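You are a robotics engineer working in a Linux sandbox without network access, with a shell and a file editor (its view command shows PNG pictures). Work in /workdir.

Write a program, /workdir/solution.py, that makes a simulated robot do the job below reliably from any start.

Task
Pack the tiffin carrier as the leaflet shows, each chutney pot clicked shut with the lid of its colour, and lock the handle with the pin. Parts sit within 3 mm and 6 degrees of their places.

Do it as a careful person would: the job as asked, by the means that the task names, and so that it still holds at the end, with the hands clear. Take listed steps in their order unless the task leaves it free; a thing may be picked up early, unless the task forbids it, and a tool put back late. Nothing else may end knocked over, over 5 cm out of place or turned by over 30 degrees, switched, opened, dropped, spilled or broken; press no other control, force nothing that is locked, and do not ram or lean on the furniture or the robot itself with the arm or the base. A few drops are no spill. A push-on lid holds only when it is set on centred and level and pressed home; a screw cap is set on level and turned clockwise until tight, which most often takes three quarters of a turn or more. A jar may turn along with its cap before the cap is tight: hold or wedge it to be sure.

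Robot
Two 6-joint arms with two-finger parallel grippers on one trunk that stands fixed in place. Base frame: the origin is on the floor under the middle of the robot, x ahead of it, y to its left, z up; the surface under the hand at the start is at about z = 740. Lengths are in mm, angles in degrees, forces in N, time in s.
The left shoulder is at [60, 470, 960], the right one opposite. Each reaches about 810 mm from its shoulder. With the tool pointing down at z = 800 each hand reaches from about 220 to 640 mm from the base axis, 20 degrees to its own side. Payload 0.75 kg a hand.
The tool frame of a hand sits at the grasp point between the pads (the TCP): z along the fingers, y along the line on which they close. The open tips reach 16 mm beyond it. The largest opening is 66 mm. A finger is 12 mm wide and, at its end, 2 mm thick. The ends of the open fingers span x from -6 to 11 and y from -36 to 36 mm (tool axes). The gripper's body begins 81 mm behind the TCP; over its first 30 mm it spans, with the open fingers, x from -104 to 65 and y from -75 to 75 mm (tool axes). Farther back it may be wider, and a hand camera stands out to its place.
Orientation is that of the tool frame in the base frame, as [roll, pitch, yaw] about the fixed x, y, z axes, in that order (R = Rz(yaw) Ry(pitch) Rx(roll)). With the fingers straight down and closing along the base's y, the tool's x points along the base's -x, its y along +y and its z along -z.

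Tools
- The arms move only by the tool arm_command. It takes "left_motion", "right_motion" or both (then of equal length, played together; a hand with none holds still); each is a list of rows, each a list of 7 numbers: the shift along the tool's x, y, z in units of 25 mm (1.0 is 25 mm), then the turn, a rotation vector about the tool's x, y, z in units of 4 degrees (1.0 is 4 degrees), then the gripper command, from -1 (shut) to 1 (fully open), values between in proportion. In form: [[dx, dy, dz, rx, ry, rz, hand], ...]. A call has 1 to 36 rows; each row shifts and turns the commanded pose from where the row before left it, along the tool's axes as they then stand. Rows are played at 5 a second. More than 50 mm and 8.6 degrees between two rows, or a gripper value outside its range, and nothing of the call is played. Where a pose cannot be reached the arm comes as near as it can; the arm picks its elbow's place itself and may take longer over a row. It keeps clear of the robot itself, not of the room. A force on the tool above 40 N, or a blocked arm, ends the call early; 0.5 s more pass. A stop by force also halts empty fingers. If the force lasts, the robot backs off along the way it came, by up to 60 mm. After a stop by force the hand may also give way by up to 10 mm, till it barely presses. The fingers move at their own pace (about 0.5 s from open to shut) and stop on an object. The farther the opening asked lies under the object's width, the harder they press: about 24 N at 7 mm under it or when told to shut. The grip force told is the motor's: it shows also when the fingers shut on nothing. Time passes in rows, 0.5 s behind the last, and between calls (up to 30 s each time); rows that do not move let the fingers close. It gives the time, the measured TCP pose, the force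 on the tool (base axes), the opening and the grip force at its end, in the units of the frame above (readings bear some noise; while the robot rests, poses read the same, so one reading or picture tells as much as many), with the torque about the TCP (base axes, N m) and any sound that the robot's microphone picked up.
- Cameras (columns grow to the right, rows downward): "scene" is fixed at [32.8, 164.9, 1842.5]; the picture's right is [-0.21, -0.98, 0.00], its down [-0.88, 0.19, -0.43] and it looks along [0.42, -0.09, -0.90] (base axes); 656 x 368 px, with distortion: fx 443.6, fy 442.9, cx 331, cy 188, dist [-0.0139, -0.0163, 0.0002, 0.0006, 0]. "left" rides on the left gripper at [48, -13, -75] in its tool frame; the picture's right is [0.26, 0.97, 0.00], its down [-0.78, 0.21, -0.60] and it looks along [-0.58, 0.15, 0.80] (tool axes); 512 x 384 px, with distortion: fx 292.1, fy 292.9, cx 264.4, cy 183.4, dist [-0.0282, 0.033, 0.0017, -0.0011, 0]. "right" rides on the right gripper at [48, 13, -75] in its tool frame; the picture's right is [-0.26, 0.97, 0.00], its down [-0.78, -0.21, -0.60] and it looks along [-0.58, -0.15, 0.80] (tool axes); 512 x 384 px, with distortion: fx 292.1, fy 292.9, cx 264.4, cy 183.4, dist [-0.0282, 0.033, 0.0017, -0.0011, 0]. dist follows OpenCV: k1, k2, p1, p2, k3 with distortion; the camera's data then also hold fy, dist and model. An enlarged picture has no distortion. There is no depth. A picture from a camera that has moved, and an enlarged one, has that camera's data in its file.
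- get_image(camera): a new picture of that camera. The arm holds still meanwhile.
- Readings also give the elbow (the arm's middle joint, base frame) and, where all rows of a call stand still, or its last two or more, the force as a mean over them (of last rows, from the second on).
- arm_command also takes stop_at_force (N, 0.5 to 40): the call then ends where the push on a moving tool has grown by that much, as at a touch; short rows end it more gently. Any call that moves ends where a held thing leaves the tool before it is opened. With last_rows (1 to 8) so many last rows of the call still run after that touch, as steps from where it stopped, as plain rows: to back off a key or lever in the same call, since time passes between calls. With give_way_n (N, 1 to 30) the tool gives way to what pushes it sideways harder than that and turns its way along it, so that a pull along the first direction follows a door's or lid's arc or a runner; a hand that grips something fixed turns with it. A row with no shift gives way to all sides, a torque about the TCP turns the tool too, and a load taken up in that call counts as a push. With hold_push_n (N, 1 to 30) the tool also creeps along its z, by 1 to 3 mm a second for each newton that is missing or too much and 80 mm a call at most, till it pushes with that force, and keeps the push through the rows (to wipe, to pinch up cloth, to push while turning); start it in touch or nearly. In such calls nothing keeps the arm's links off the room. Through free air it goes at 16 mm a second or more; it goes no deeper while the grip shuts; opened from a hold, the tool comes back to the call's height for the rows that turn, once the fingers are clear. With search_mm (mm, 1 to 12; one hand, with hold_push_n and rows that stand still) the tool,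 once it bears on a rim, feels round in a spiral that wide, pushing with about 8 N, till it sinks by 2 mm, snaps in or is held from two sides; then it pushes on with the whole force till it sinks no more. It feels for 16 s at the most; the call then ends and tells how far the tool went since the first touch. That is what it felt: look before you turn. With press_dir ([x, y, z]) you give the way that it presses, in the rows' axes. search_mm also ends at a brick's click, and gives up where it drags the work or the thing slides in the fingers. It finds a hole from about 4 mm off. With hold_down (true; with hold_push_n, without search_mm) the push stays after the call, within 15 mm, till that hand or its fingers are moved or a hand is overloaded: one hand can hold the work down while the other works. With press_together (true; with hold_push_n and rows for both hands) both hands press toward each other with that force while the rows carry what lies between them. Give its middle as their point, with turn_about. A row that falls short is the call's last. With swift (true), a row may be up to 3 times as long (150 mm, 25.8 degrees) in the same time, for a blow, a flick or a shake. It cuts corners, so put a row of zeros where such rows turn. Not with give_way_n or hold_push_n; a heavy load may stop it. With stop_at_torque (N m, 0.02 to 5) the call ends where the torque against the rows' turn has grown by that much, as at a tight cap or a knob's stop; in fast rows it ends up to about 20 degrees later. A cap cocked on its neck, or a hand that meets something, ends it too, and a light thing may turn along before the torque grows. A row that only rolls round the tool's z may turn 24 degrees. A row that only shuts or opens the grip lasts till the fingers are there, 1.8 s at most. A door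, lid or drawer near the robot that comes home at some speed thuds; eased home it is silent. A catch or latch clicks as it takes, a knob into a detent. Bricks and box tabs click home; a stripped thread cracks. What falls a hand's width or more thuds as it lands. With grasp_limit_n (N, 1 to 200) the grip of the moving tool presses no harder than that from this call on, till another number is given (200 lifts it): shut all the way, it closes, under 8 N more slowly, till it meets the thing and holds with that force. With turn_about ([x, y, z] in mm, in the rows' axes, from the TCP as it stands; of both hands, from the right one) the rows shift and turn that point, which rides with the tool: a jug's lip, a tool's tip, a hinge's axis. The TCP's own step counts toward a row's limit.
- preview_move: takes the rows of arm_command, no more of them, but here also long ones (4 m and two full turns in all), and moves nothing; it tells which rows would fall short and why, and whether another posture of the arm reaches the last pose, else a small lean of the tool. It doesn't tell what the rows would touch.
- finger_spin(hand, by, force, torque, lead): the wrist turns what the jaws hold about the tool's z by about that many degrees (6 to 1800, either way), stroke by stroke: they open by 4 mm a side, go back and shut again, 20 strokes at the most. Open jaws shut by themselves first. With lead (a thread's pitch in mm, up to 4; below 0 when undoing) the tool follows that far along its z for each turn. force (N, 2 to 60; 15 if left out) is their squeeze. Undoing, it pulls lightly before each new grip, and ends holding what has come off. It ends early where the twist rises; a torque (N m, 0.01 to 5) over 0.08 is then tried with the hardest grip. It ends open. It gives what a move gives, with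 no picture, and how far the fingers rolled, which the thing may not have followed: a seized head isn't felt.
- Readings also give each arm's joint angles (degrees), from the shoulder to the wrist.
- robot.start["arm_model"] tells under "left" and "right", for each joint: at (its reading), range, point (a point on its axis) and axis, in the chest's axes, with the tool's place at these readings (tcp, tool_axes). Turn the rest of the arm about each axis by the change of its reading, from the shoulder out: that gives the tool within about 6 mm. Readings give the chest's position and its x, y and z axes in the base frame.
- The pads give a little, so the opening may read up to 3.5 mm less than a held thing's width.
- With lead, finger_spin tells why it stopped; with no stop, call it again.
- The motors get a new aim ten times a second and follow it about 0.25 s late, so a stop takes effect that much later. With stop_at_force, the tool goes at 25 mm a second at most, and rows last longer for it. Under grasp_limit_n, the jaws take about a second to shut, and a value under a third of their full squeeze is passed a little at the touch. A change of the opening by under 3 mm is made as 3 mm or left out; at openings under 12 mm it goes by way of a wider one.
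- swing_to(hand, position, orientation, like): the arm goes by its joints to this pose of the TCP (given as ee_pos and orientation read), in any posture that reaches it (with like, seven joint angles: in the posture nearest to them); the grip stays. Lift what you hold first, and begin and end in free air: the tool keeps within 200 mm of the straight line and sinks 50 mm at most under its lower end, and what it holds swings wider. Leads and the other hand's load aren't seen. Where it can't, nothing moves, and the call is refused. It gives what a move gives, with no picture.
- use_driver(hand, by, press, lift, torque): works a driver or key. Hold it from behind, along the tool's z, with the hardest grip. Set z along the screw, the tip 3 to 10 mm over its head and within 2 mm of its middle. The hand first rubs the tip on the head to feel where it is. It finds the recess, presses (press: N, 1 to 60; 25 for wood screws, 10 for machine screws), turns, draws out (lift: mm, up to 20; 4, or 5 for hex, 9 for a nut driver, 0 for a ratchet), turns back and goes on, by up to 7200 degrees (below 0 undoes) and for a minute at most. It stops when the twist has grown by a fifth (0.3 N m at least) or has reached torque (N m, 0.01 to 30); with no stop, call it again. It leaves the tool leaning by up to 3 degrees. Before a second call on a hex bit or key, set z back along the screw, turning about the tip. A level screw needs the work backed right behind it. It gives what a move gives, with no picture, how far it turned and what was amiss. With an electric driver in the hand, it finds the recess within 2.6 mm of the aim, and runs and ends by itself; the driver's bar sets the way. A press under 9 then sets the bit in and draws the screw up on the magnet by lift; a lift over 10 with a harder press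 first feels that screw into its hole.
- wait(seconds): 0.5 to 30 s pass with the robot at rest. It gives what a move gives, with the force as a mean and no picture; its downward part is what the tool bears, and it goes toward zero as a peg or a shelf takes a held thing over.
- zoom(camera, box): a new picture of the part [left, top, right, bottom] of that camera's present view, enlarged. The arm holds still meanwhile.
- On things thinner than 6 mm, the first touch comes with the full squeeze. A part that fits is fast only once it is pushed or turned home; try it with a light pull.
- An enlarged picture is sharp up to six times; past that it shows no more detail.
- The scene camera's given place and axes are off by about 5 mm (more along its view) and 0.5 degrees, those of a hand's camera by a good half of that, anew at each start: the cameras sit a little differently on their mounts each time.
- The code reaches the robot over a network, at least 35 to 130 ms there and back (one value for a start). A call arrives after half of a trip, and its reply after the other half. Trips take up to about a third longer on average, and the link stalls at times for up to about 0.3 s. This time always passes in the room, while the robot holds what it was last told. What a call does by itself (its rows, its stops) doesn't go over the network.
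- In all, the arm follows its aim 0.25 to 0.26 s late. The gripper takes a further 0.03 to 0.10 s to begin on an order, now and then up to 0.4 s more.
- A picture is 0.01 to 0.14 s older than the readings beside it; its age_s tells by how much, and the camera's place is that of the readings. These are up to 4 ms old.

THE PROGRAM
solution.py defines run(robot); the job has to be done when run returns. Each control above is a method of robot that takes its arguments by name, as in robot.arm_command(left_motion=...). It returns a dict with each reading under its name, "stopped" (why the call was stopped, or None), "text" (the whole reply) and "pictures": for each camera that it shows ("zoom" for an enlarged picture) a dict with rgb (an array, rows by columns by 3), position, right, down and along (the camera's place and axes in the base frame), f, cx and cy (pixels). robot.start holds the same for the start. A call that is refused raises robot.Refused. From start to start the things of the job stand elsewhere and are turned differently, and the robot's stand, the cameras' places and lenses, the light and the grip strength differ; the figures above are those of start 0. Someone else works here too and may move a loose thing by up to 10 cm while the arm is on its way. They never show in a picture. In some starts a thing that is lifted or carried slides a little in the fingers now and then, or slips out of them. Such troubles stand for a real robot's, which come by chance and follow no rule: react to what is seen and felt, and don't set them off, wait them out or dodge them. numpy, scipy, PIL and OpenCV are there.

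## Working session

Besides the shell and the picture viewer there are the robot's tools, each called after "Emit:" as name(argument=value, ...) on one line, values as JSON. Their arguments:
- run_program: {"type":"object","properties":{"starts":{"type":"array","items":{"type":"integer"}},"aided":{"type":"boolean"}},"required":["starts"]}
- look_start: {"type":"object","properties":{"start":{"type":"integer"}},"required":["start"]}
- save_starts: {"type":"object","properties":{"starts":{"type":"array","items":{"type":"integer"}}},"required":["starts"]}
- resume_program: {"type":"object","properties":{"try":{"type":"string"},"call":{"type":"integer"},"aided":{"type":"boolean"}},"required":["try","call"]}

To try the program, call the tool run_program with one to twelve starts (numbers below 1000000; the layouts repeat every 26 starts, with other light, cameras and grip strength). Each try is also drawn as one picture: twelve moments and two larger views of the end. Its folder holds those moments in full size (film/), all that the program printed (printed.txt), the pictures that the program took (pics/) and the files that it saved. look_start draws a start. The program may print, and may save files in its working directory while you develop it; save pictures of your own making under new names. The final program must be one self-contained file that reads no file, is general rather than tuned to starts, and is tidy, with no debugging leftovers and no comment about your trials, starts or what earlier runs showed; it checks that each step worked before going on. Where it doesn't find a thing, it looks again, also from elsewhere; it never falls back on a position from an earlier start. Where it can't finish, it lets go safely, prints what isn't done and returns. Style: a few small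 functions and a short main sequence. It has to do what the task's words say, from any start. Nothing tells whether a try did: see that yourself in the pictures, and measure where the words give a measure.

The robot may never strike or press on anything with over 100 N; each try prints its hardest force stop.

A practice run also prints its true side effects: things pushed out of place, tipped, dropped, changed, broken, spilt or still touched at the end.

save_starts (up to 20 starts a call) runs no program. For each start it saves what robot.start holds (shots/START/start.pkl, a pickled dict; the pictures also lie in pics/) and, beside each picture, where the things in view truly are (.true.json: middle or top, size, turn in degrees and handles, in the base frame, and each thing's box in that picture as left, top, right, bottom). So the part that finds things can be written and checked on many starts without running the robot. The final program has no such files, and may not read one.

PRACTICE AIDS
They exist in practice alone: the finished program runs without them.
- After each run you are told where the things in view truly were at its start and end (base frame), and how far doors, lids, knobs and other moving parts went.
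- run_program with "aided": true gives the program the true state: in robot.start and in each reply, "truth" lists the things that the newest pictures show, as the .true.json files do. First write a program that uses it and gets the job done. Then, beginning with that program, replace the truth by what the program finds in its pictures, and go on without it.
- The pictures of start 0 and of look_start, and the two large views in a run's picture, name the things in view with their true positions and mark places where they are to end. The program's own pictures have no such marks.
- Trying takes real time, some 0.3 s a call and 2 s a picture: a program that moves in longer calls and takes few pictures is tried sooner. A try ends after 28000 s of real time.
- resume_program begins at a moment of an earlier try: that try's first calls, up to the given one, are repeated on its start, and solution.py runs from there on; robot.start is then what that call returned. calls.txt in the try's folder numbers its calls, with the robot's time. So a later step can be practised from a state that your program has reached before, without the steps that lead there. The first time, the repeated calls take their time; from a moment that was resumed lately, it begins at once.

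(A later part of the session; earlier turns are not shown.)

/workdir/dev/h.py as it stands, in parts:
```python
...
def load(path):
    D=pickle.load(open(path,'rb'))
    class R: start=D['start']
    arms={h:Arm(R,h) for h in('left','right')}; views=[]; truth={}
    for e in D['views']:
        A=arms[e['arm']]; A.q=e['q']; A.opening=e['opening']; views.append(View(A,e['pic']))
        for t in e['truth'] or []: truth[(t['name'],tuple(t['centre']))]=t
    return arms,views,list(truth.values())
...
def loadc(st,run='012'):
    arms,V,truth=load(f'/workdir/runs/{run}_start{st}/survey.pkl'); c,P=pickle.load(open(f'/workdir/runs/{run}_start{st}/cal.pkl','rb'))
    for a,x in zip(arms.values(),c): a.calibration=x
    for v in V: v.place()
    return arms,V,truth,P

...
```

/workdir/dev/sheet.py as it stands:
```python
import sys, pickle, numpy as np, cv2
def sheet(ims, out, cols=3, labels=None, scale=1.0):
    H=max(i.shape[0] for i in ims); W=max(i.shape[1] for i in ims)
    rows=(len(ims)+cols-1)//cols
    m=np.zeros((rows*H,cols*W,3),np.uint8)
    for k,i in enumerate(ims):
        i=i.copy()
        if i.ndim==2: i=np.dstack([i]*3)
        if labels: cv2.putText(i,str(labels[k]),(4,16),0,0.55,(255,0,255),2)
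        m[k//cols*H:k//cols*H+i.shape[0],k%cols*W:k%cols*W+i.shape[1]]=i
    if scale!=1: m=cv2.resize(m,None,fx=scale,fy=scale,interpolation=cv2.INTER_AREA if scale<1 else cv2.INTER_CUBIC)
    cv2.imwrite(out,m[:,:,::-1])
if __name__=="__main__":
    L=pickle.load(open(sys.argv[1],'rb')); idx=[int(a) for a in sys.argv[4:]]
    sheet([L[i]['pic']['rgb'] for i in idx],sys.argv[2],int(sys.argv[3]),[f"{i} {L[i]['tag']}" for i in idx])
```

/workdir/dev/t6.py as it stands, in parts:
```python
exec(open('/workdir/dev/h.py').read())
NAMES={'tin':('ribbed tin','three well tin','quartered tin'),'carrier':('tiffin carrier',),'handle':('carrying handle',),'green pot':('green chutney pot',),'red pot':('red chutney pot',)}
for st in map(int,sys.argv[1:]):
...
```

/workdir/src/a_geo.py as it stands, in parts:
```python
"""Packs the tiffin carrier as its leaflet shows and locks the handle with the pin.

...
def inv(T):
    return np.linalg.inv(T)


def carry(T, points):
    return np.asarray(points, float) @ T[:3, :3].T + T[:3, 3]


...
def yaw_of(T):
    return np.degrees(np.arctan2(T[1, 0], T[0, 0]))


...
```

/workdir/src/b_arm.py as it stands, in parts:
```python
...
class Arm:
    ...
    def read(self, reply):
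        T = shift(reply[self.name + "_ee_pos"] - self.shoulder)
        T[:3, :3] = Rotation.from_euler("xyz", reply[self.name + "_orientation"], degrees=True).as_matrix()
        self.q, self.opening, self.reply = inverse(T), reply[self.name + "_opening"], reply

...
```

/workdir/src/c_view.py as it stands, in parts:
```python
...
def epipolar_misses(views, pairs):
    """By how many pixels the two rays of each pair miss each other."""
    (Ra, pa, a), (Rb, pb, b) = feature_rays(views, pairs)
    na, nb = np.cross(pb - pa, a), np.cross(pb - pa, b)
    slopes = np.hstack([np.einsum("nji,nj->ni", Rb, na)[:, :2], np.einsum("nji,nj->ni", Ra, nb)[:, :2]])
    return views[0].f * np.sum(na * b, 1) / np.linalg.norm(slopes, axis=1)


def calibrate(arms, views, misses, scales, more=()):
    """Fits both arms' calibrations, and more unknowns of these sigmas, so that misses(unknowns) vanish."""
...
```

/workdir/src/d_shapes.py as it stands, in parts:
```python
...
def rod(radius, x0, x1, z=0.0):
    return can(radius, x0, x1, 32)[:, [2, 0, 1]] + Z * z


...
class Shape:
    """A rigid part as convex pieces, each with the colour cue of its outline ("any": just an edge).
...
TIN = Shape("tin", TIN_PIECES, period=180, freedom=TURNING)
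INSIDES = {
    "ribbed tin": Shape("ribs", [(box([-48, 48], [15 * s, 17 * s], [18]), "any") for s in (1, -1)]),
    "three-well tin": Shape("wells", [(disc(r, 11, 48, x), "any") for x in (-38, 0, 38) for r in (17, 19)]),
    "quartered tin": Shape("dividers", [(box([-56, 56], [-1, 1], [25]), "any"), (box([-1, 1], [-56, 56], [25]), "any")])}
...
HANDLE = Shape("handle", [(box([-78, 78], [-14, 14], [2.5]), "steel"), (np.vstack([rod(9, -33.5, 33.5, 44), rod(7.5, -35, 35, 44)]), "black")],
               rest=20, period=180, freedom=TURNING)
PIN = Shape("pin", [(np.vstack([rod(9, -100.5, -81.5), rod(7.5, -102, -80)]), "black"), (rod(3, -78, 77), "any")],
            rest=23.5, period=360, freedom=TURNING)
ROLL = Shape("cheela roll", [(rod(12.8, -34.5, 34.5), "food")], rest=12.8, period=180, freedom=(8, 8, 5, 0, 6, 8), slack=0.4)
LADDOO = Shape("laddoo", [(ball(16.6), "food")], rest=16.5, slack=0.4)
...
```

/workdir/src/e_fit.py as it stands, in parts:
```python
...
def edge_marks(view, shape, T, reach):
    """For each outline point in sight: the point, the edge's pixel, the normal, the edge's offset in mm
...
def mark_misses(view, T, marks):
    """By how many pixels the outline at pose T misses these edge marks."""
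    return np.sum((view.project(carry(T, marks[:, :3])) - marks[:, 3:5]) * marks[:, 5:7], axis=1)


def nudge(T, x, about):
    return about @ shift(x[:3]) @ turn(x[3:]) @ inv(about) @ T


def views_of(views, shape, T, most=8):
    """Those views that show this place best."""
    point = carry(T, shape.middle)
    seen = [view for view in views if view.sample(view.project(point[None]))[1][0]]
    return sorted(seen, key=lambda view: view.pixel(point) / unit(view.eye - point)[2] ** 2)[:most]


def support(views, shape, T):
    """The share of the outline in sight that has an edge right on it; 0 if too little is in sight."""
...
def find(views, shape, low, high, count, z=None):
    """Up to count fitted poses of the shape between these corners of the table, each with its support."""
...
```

View /workdir/tmp/a.png

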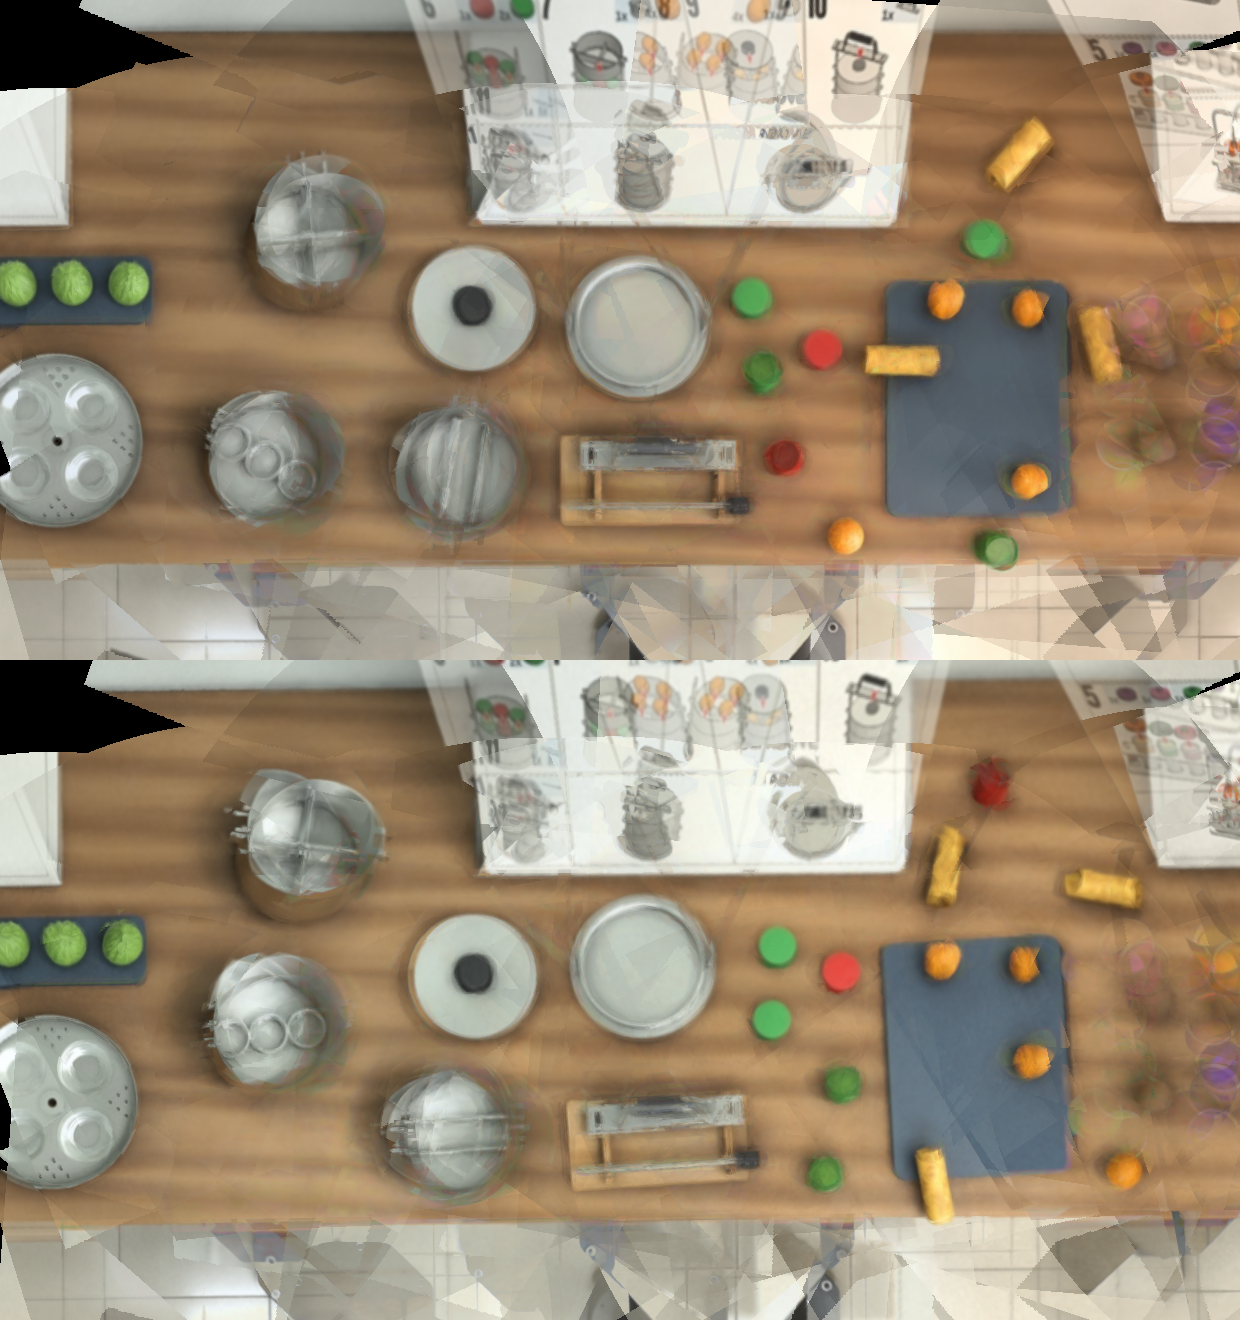

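```bash
cd /workdir; python3 - <<'E'
import re
s=open('src/d_shapes.py').read()
s=s.replace('''PIN = Shape("pin", [(np.vstack([rod(9, -100.5, -81.5), rod(7.5, -102, -80)]), "black"), (rod(3, -78, 77), "any")],''','''PIN = Shape("pin", [(rod(3, -78, 77), "steel"), (np.vstack([rod(9, -100.5, -81.5), rod(7.5, -102, -80)]), "black")],''')
open('src/d_shapes.py','w').write(s)
E
cat > dev/t8.py <<'E'
exec(open('/workdir/dev/h.py').read())
for st in map(int,sys.argv[1:]):
    arms,V,truth,P=loadc(st)
    H=find(V,HANDLE,(240,-450),(800,700),2)[0][0]
    F=find(V,PIN,(240,-450),(800,700),5)
    print(st,'pin',[(round(s,2),(inv(H)@T)[:3,3].round(1).tolist(),round(yaw_of(inv(H)@T),1)) for T,s in F[:2]])
    for T,s in find(V,TIN,(240,-450),(800,700),4)[:3]:
        tr=[a['name'] for a in truth if 'tin' in a['name'] and np.linalg.norm(np.array(a['centre'][:2])-T[:2,3])<20]
        W=views_of(V,TIN,T)
        print('   ',tr[:1],round(s,2),[round(support(W,sh,T),2) for sh in INSIDES.values()])
E
python3 dev/t8.py 0 1 4 11
```

```text
0 pin [(np.float64(0.69), [11.5, 48.9, 2.4], np.float64(-0.2)), (np.float64(0.45), [608.9, -195.6, -1.3], np.float64(0.2))]
    ['quartered tin'] 0.63 [np.float64(0.28), np.float64(0.37), np.float64(0.61)]
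    ['ribbed tin'] 0.6 [np.float64(0.62), np.float64(0.35), np.float64(0.29)]
    ['three well tin'] 0.55 [np.float64(0.49), np.float64(0.59), np.float64(0.3)]
1 pin [(np.float64(0.71), [11.0, 50.0, 2.9], np.float64(0.4)), (np.float64(0.5), [660.9, -56.9, 1.4], np.float64(10.3))]
    ['three well tin'] 0.66 [np.float64(0.53), np.float64(0.6), np.float64(0.25)]
    ['ribbed tin'] 0.65 [np.float64(0.57), np.float64(0.34), np.float64(0.18)]
    ['quartered tin'] 0.65 [np.float64(0.14), np.float64(0.29), np.float64(0.57)]
4 pin [(np.float64(0.7), [11.3, 49.4, 2.7], np.float64(-0.1)), (np.float64(0.43), [610.6, -237.6, -4.9], np.float64(-3.1))]
    ['three well tin'] 0.63 [np.float64(0.47), np.float64(0.58), np.float64(0.31)]
    ['quartered tin'] 0.62 [np.float64(0.35), np.float64(0.37), np.float64(0.56)]
    ['ribbed tin'] 0.55 [np.float64(0.62), np.float64(0.36), np.float64(0.17)]
11 pin [(np.float64(0.71), [11.5, 49.5, 3.5], np.float64(0.2)), (np.float64(0.4), [-59.2, 49.6, 3.3], np.float64(179.2))]
    ['three well tin'] 0.61 [np.float64(0.51), np.float64(0.54), np.float64(0.25)]
    ['ribbed tin'] 0.57 [np.float64(0.58), np.float64(0.34), np.float64(0.19)]
    ['quartered tin'] 0.53 [np.float64(0.26), np.float64(0.34), np.float64(0.61)]
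```

```bash
cd /workdir; cat > dev/t9.py <<'E'
exec(open('/workdir/dev/h.py').read())
arms,V,truth,P=loadc(4)
sheet([V[i].rgb for i in (17,25,26,27,28,29)],'tmp/a.png',3,labels=[17,25,26,27,28,29],scale=0.9)
print([ (i,V[i].eye.round().tolist()) for i in range(16,32)])
E
python3 dev/t9.py
```

```text
[(16, [309.0, -56.0, 1174.0]), (17, [429.0, -261.0, 1115.0]), (18, [198.0, -101.0, 1112.0]), (19, [208.0, -158.0, 1102.0]), (20, [320.0, -175.0, 1146.0]), (21, [338.0, -97.0, 1132.0]), (22, [312.0, -117.0, 1191.0]), (23, [453.0, -87.0, 1114.0]), (24, [466.0, -85.0, 1193.0]), (25, [500.0, -661.0, 1100.0]), (26, [395.0, -665.0, 1087.0]), (27, [183.0, -602.0, 1128.0]), (28, [310.0, -543.0, 1110.0]), (29, [381.0, -473.0, 1126.0]), (30, [407.0, -584.0, 1137.0]), (31, [603.0, -589.0, 1155.0])]
```

View /workdir/tmp/a.png

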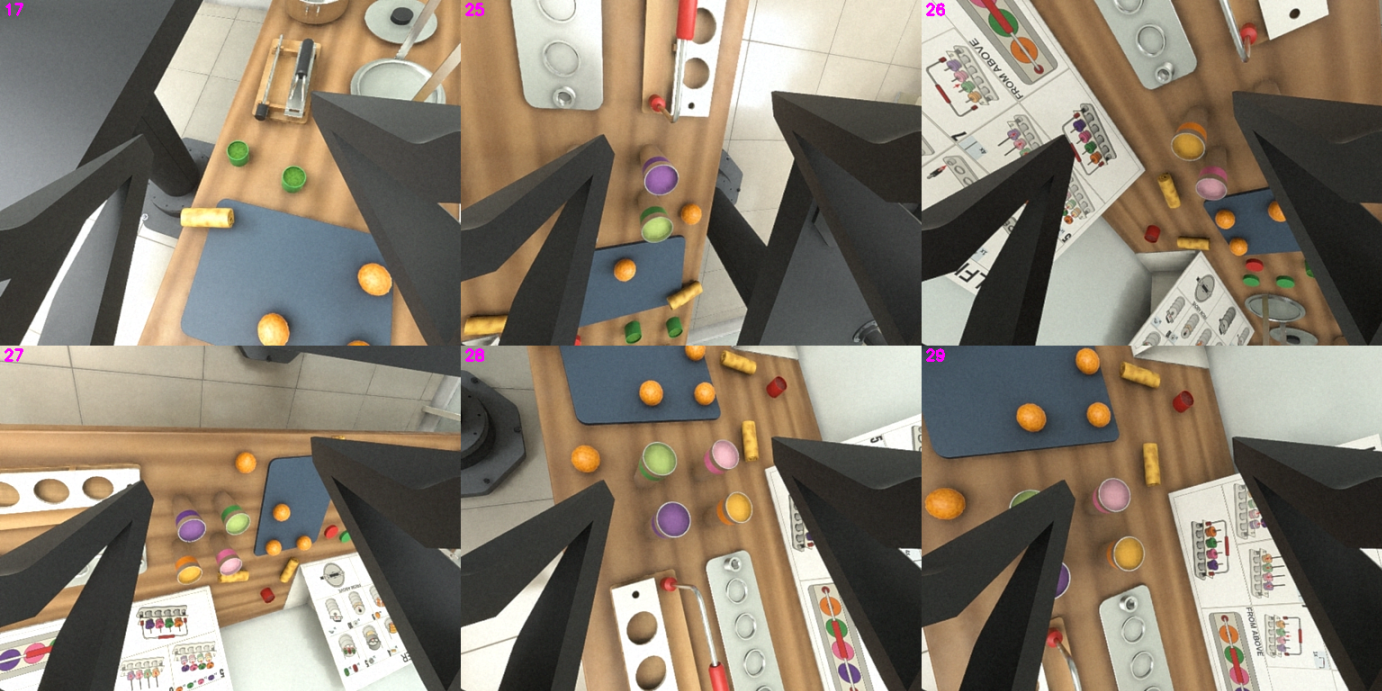

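```bash
cd /workdir; cat > dev/t10.py <<'E'
exec(open('/workdir/dev/h.py').read())
NAMES={'tin':('ribbed tin','three well tin','quartered tin'),'carrier':('tiffin carrier',),'handle':('carrying handle',),'green pot':('green chutney pot',),'red pot':('red chutney pot',)}
R={}
for st in map(int,sys.argv[1:]):
    arms,V,truth,P=loadc(st); A=list(arms.values()); things=[]
    for sh,n in ((TIN,3),(BASE,1),(LID,1),(HANDLE,1),(PIN,1),(LADDOO,4),(ROLL,3),(POTS['green'],2),(POTS['red'],1),(CAPS['green'],2),(CAPS['red'],1)):
        k=0
        for T,s in find(V,sh,(240,-450),(800,700),2*n+2):
            if k<n and all(np.linalg.norm(T[:2,3]-U[:2,3])>22 for _,U in things): things.append([sh,T]); k+=1
    t=time.time()
    for it in range(2):
        seen=[[(v,m[m[:,8]>0]) for v in views_of(V,sh,T,12) for m in [edge_marks(v,sh,T,2.0)]] for sh,T in things]
        def misses(x):
            out=[epipolar_misses(V,P)]
            for (sh,T),ms,d in zip(things,seen,x.reshape(-1,6)):
                U=nudge(T,d,T); out+=[mark_misses(v,U,m)*(0.7 if sh.slack<.2 else .4) for v,m in ms]
            return np.concatenate(out)
        x=calibrate(A,V,misses,[.7,.5],np.concatenate([sh.freedom for sh,T in things]))
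        for th,d in zip(things,x.reshape(-1,6)): th[1]=nudge(th[1],d,th[1])
    rows=[]
    for sh,T in things:
        c=carry(T,sh.middle); tr=[a for a in truth if a['name'] in NAMES.get(sh.name,(sh.name,)) and np.linalg.norm(np.array(a['centre'][:2])-c[:2])<15]
        z=T[2,3]-sh.rest-740; rows.append((sh.name,c[0],c[1],z,tr[0]['centre'][:2] if tr else None))
    M=np.array([[1,r[1]-500,r[2]] for r in rows]); z=np.array([r[3] for r in rows]); ok=np.array([r[0] not in('cheela roll','laddoo') for r in rows])
    for k in(6,4,3): w=np.linalg.lstsq(M[ok],z[ok],rcond=None)[0]; ok&=abs(M@w-z)<k
    a=np.array([r[1:3] for r in rows if r[4]]); b=np.array([r[4] for r in rows if r[4]],float); S,_=cv2.estimateAffinePartial2D(a,b,method=cv2.LMEDS); e=a@S[:,:2].T+S[:,2]-b
    print(st,f'{time.time()-t:.0f}s plane {w[0]:.1f} {np.degrees(w[1:])} scale {np.hypot(*S[0,:2]):.4f} xy rms {e.std():.2f}',' '.join(f'{r[0][:3]}{r[0][-3]}{d:.1f}' for r,d in zip(rows,z-M@w)))
    pickle.dump(([a.calibration for a in A],[(sh.name,T) for sh,T in things]),open(f'runs/012_start{st}/cal2.pkl','wb'))
E
(python3 dev/t10.py 0 1 2 4 > tmp/o1 & python3 dev/t10.py 5 8 10 11 > tmp/o2; wait; cat tmp/o1 tmp/o2)
```

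```text
0 5s plane 0.5 [ 0.09 -0.21] scale 1.0016 xy rms 0.38 tint-1.1 tint-1.0 tint-0.4 cari1.8 tifl0.8 hand0.9 pinp0.7 ladd6.8 ladd6.9 ladd8.1 ladd1.2 cheo-1.7 cheo7.9 cheo-0.2 grep-0.3 grep-0.7 redp-0.4 grel-0.9 grel0.1 redl0.4
1 5s plane 1.5 [ 0.47 -0.21] scale 1.0015 xy rms 0.33 tint-0.0 tint-0.9 tint-1.2 cari1.6 tifl0.1 hand1.3 pinp1.4 ladd7.5 ladd1.1 ladd6.8 ladd0.1 cheo8.3 cheo9.6 cheo-0.2 grep-1.8 grep-0.8 redp-2.7 grel3.8 grel-1.1 redl0.4
2 5s plane -1.2 [-0.12 -0.24] scale 0.9988 xy rms 0.38 tint0.1 tint-0.8 tint-0.5 cari1.7 tifl0.6 hand0.4 pinp0.5 ladd-0.3 ladd7.0 ladd-1.2 ladd6.9 cheo8.1 cheo0.6 cheo4.6 grep-0.9 grep-1.0 redp-0.3 grel-0.7 grel0.7 redl0.2
4 5s plane 1.7 [-0.09 -0.31] scale 1.0004 xy rms 0.44 tint-0.1 tint-0.9 tint-0.6 cari2.0 tifl0.3 hand0.5 pinp0.2 ladd8.1 ladd-0.2 ladd8.3 ladd7.7 cheo8.4 cheo-0.2 cheo0.3 grep-1.2 grep-0.7 redp-0.8 grel0.1 grel0.9 redl0.3
5 6s plane 1.3 [-0.15 -0.19] scale 1.0026 xy rms 0.40 tint-0.4 tint-1.7 tint-0.7 cari2.2 tifl1.2 hand0.4 pinp0.5 ladd-0.3 ladd-1.5 ladd7.5 ladd0.2 cheo8.6 cheo4.7 cheo0.5 grep-0.7 grep-1.3 redp-1.8 grel0.3 grel0.2 redl1.7
8 5s plane -0.5 [-0.16 -0.11] scale 1.0000 xy rms 0.64 tint-1.4 tint-2.2 tint1.0 cari2.0 tifl0.6 hand0.6 pinp1.0 ladd-0.4 ladd8.4 ladd7.9 ladd0.6 cheo8.7 cheo8.5 cheo-1.5 grep-1.1 grep0.2 redp-1.4 grel0.3 grel0.9 redl-0.3
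10 5s plane -0.3 [ 0.01 -0.26] scale 1.0013 xy rms 0.60 tint-1.0 tint-0.4 tint-0.8 cari1.7 tifl0.5 hand1.3 pinp1.1 ladd7.0 ladd-2.0 ladd6.7 ladd-0.4 cheo6.8 cheo-0.7 cheo-1.0 grep-1.6 grep-0.9 redp-0.6 grel0.0 grel-0.5 redl1.1
11 5s plane 1.0 [-0.31  0.03] scale 1.0027 xy rms 0.57 tint0.5 tint-1.0 tint-1.7 cari2.4 tifl0.5 hand0.9 pinp0.6 ladd0.4 ladd1.2 ladd0.8 ladd7.5 cheo8.4 cheo9.0 cheo9.0 grep-1.4 grep-1.6 redp-1.4 grel1.6 grel0.1 redl0.4
```

```bash
cd /workdir; python3 - <<'E'
exec(open('/workdir/dev/h.py').read())
import json
seen=set()
for f in sorted(glob.glob('shots/*/pics/*.true.json')):
    d=json.load(open(f)); d=d if isinstance(d,list) else d.get('things',d)
    for t in d:
        if t['name'] not in seen: seen.add(t['name']); print({k:v for k,v in t.items() if k!='box'})
E
cat dev/o.py | head -30; python3 -c "
import pickle
L=pickle.load(open('/workdir/runs/009_start0/log.pkl','rb'))
print([(i,e.get('tag')) for i,e in enumerate(L) if 'pic' in e])"
```

```text
{'name': 'tiffin carrier', 'centre': [545.0, 80.0, 827.0], 'size': [144.0, 144.0, 174.0], 'yaw': -90.0, 'tilt': 0, 'foot_top_z': [740.0, 914.0]}
{'name': 'ribbed tin', 'centre': [397.0, 255.0, 764.0], 'size': [150.0, 123.0, 48.0], 'yaw': 171.0, 'tilt': 0, 'foot_top_z': [740.0, 788.0]}
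{'name': 'three well tin', 'centre': [407.0, 454.0, 764.0], 'size': [150.0, 123.0, 48.0], 'yaw': -120.0, 'tilt': 0, 'foot_top_z': [740.0, 788.0]}
{'name': 'quartered tin', 'centre': [625.0, 411.0, 764.0], 'size': [150.0, 123.0, 48.0], 'yaw': -175.0, 'tilt': 0, 'foot_top_z': [740.0, 788.0]}
{'name': 'cheela roll', 'centre': [712.0, -301.0, 753.0], 'size': [69.0, 26.0, 25.0], 'yaw': -41.0, 'tilt': 0, 'foot_top_z': [740.0, 765.0]}
{'name': 'laddoo', 'centre': [385.0, -310.0, 764.0], 'size': [34.0, 34.0, 33.0], 'yaw': -90.0, 'tilt': 0, 'foot_top_z': [748.0, 781.0]}
{'name': 'green chutney pot', 'centre': [493.0, -45.0, 753.0], 'size': [32.0, 32.0, 27.0], 'yaw': 96.0, 'tilt': 0, 'foot_top_z': [740.0, 767.0]}
{'name': 'red chutney pot', 'centre': [408.0, -68.0, 753.0], 'size': [32.0, 32.0, 27.0], 'yaw': 149.0, 'tilt': 0, 'foot_top_z': [740.0, 767.0]}
{'name': 'tiffin lid', 'centre': [562.0, 246.0, 749.0], 'size': [124.0, 124.0, 19.0], 'yaw': -87.0, 'tilt': 0, 'foot_top_z': [740.0, 759.0]}
{'name': 'carrying handle', 'centre': [410.0, 59.0, 786.0], 'size': [156.0, 28.0, 53.0], 'yaw': -90.0, 'tilt': 0, 'foot_top_z': [760.0, 813.0]}
import sys,pickle; sys.path.insert(0,'/workdir/dev')
from c0 import *; from sheet import sheet
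X=np.load('/workdir/dev/x0.npy'); L=pickle.load(open('/workdir/runs/009_start0/log.pkl','rb'))
V=[view(e,X) for e in L]
def yawv(a): return np.array([np.cos(np.radians(a)),np.sin(np.radians(a)),0])
Z=np.array([0,0,1.])
[(0, 'ribside'), (1, 'ribside_z'), (2, 'ribside_z'), (3, 'ribside_z'), (4, 'ribside_z'), (5, 'quartside'), (6, 'quartside_z'), (7, 'quartside_z'), (8, 'quartside_z'), (9, 'quarttop'), (10, 'quarttop_z'), (11, 'lidside'), (12, 'lidside_z'), (13, 'lidside_z'), (14, 'lidside_z'), (15, 'car0'), (16, 'car1'), (17, 'car1_z'), (18, 'car1_z'), (19, 'car1_z'), (20, 'car1_z'), (21, 'car2'), (22, 'car2_z'), (23, 'car2_z'), (24, 'car2_z'), (25, 'car3'), (26, 'car3_z'), (27, 'car3_z'), (28, 'car3_z'), (29, 'car3_z'), (30, 'car3_z'), (31, 'car3_z'), (32, 'car3_z'), (33, 'car3_z'), (34, 'handletop'), (35, 'handletop_z'), (36, 'handletop_z'), (37, 'handletop_z'), (38, 'handletop_z'), (39, 'handletop_z'), (40, 'handletop_z'), (41, 'handleside'), (42, 'handleside_z'), (43, 'handleside_z'), (44, 'handleside_z'), (45, 'handleside_z'), (46, 'handleend'), (47, 'handleend_z'), (48, 'handleend_z'), (49, 'handleend_z'), (50, 'leaf'), (51, 'leaf_z'), (52, 'leaf_z'), (53, 'leaf_z'), (54, 'leaf_z'), (55, 'leaf_z'), (56, 'leaf_z'), (57, 'leaf_z'), (58, 'leaf_z'), (59, 'leaf_z'), (60, 'leaf_z'), (61, 'leaf_z'), (62, 'leaf_z')]
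```

```bash
cd /workdir; python3 - <<'E'
import pickle,sys; sys.path.insert(0,'dev')
from sheet import sheet
import cv2
L=pickle.load(open('/workdir/runs/009_start0/log.pkl','rb'))
idx=[1,2,12,41,47,48,26,35,37]
sheet([cv2.resize(L[i]['pic']['rgb'],(440,330)) for i in idx],'tmp/a.png',3,labels=idx)
E
```

```text
(no output)
```

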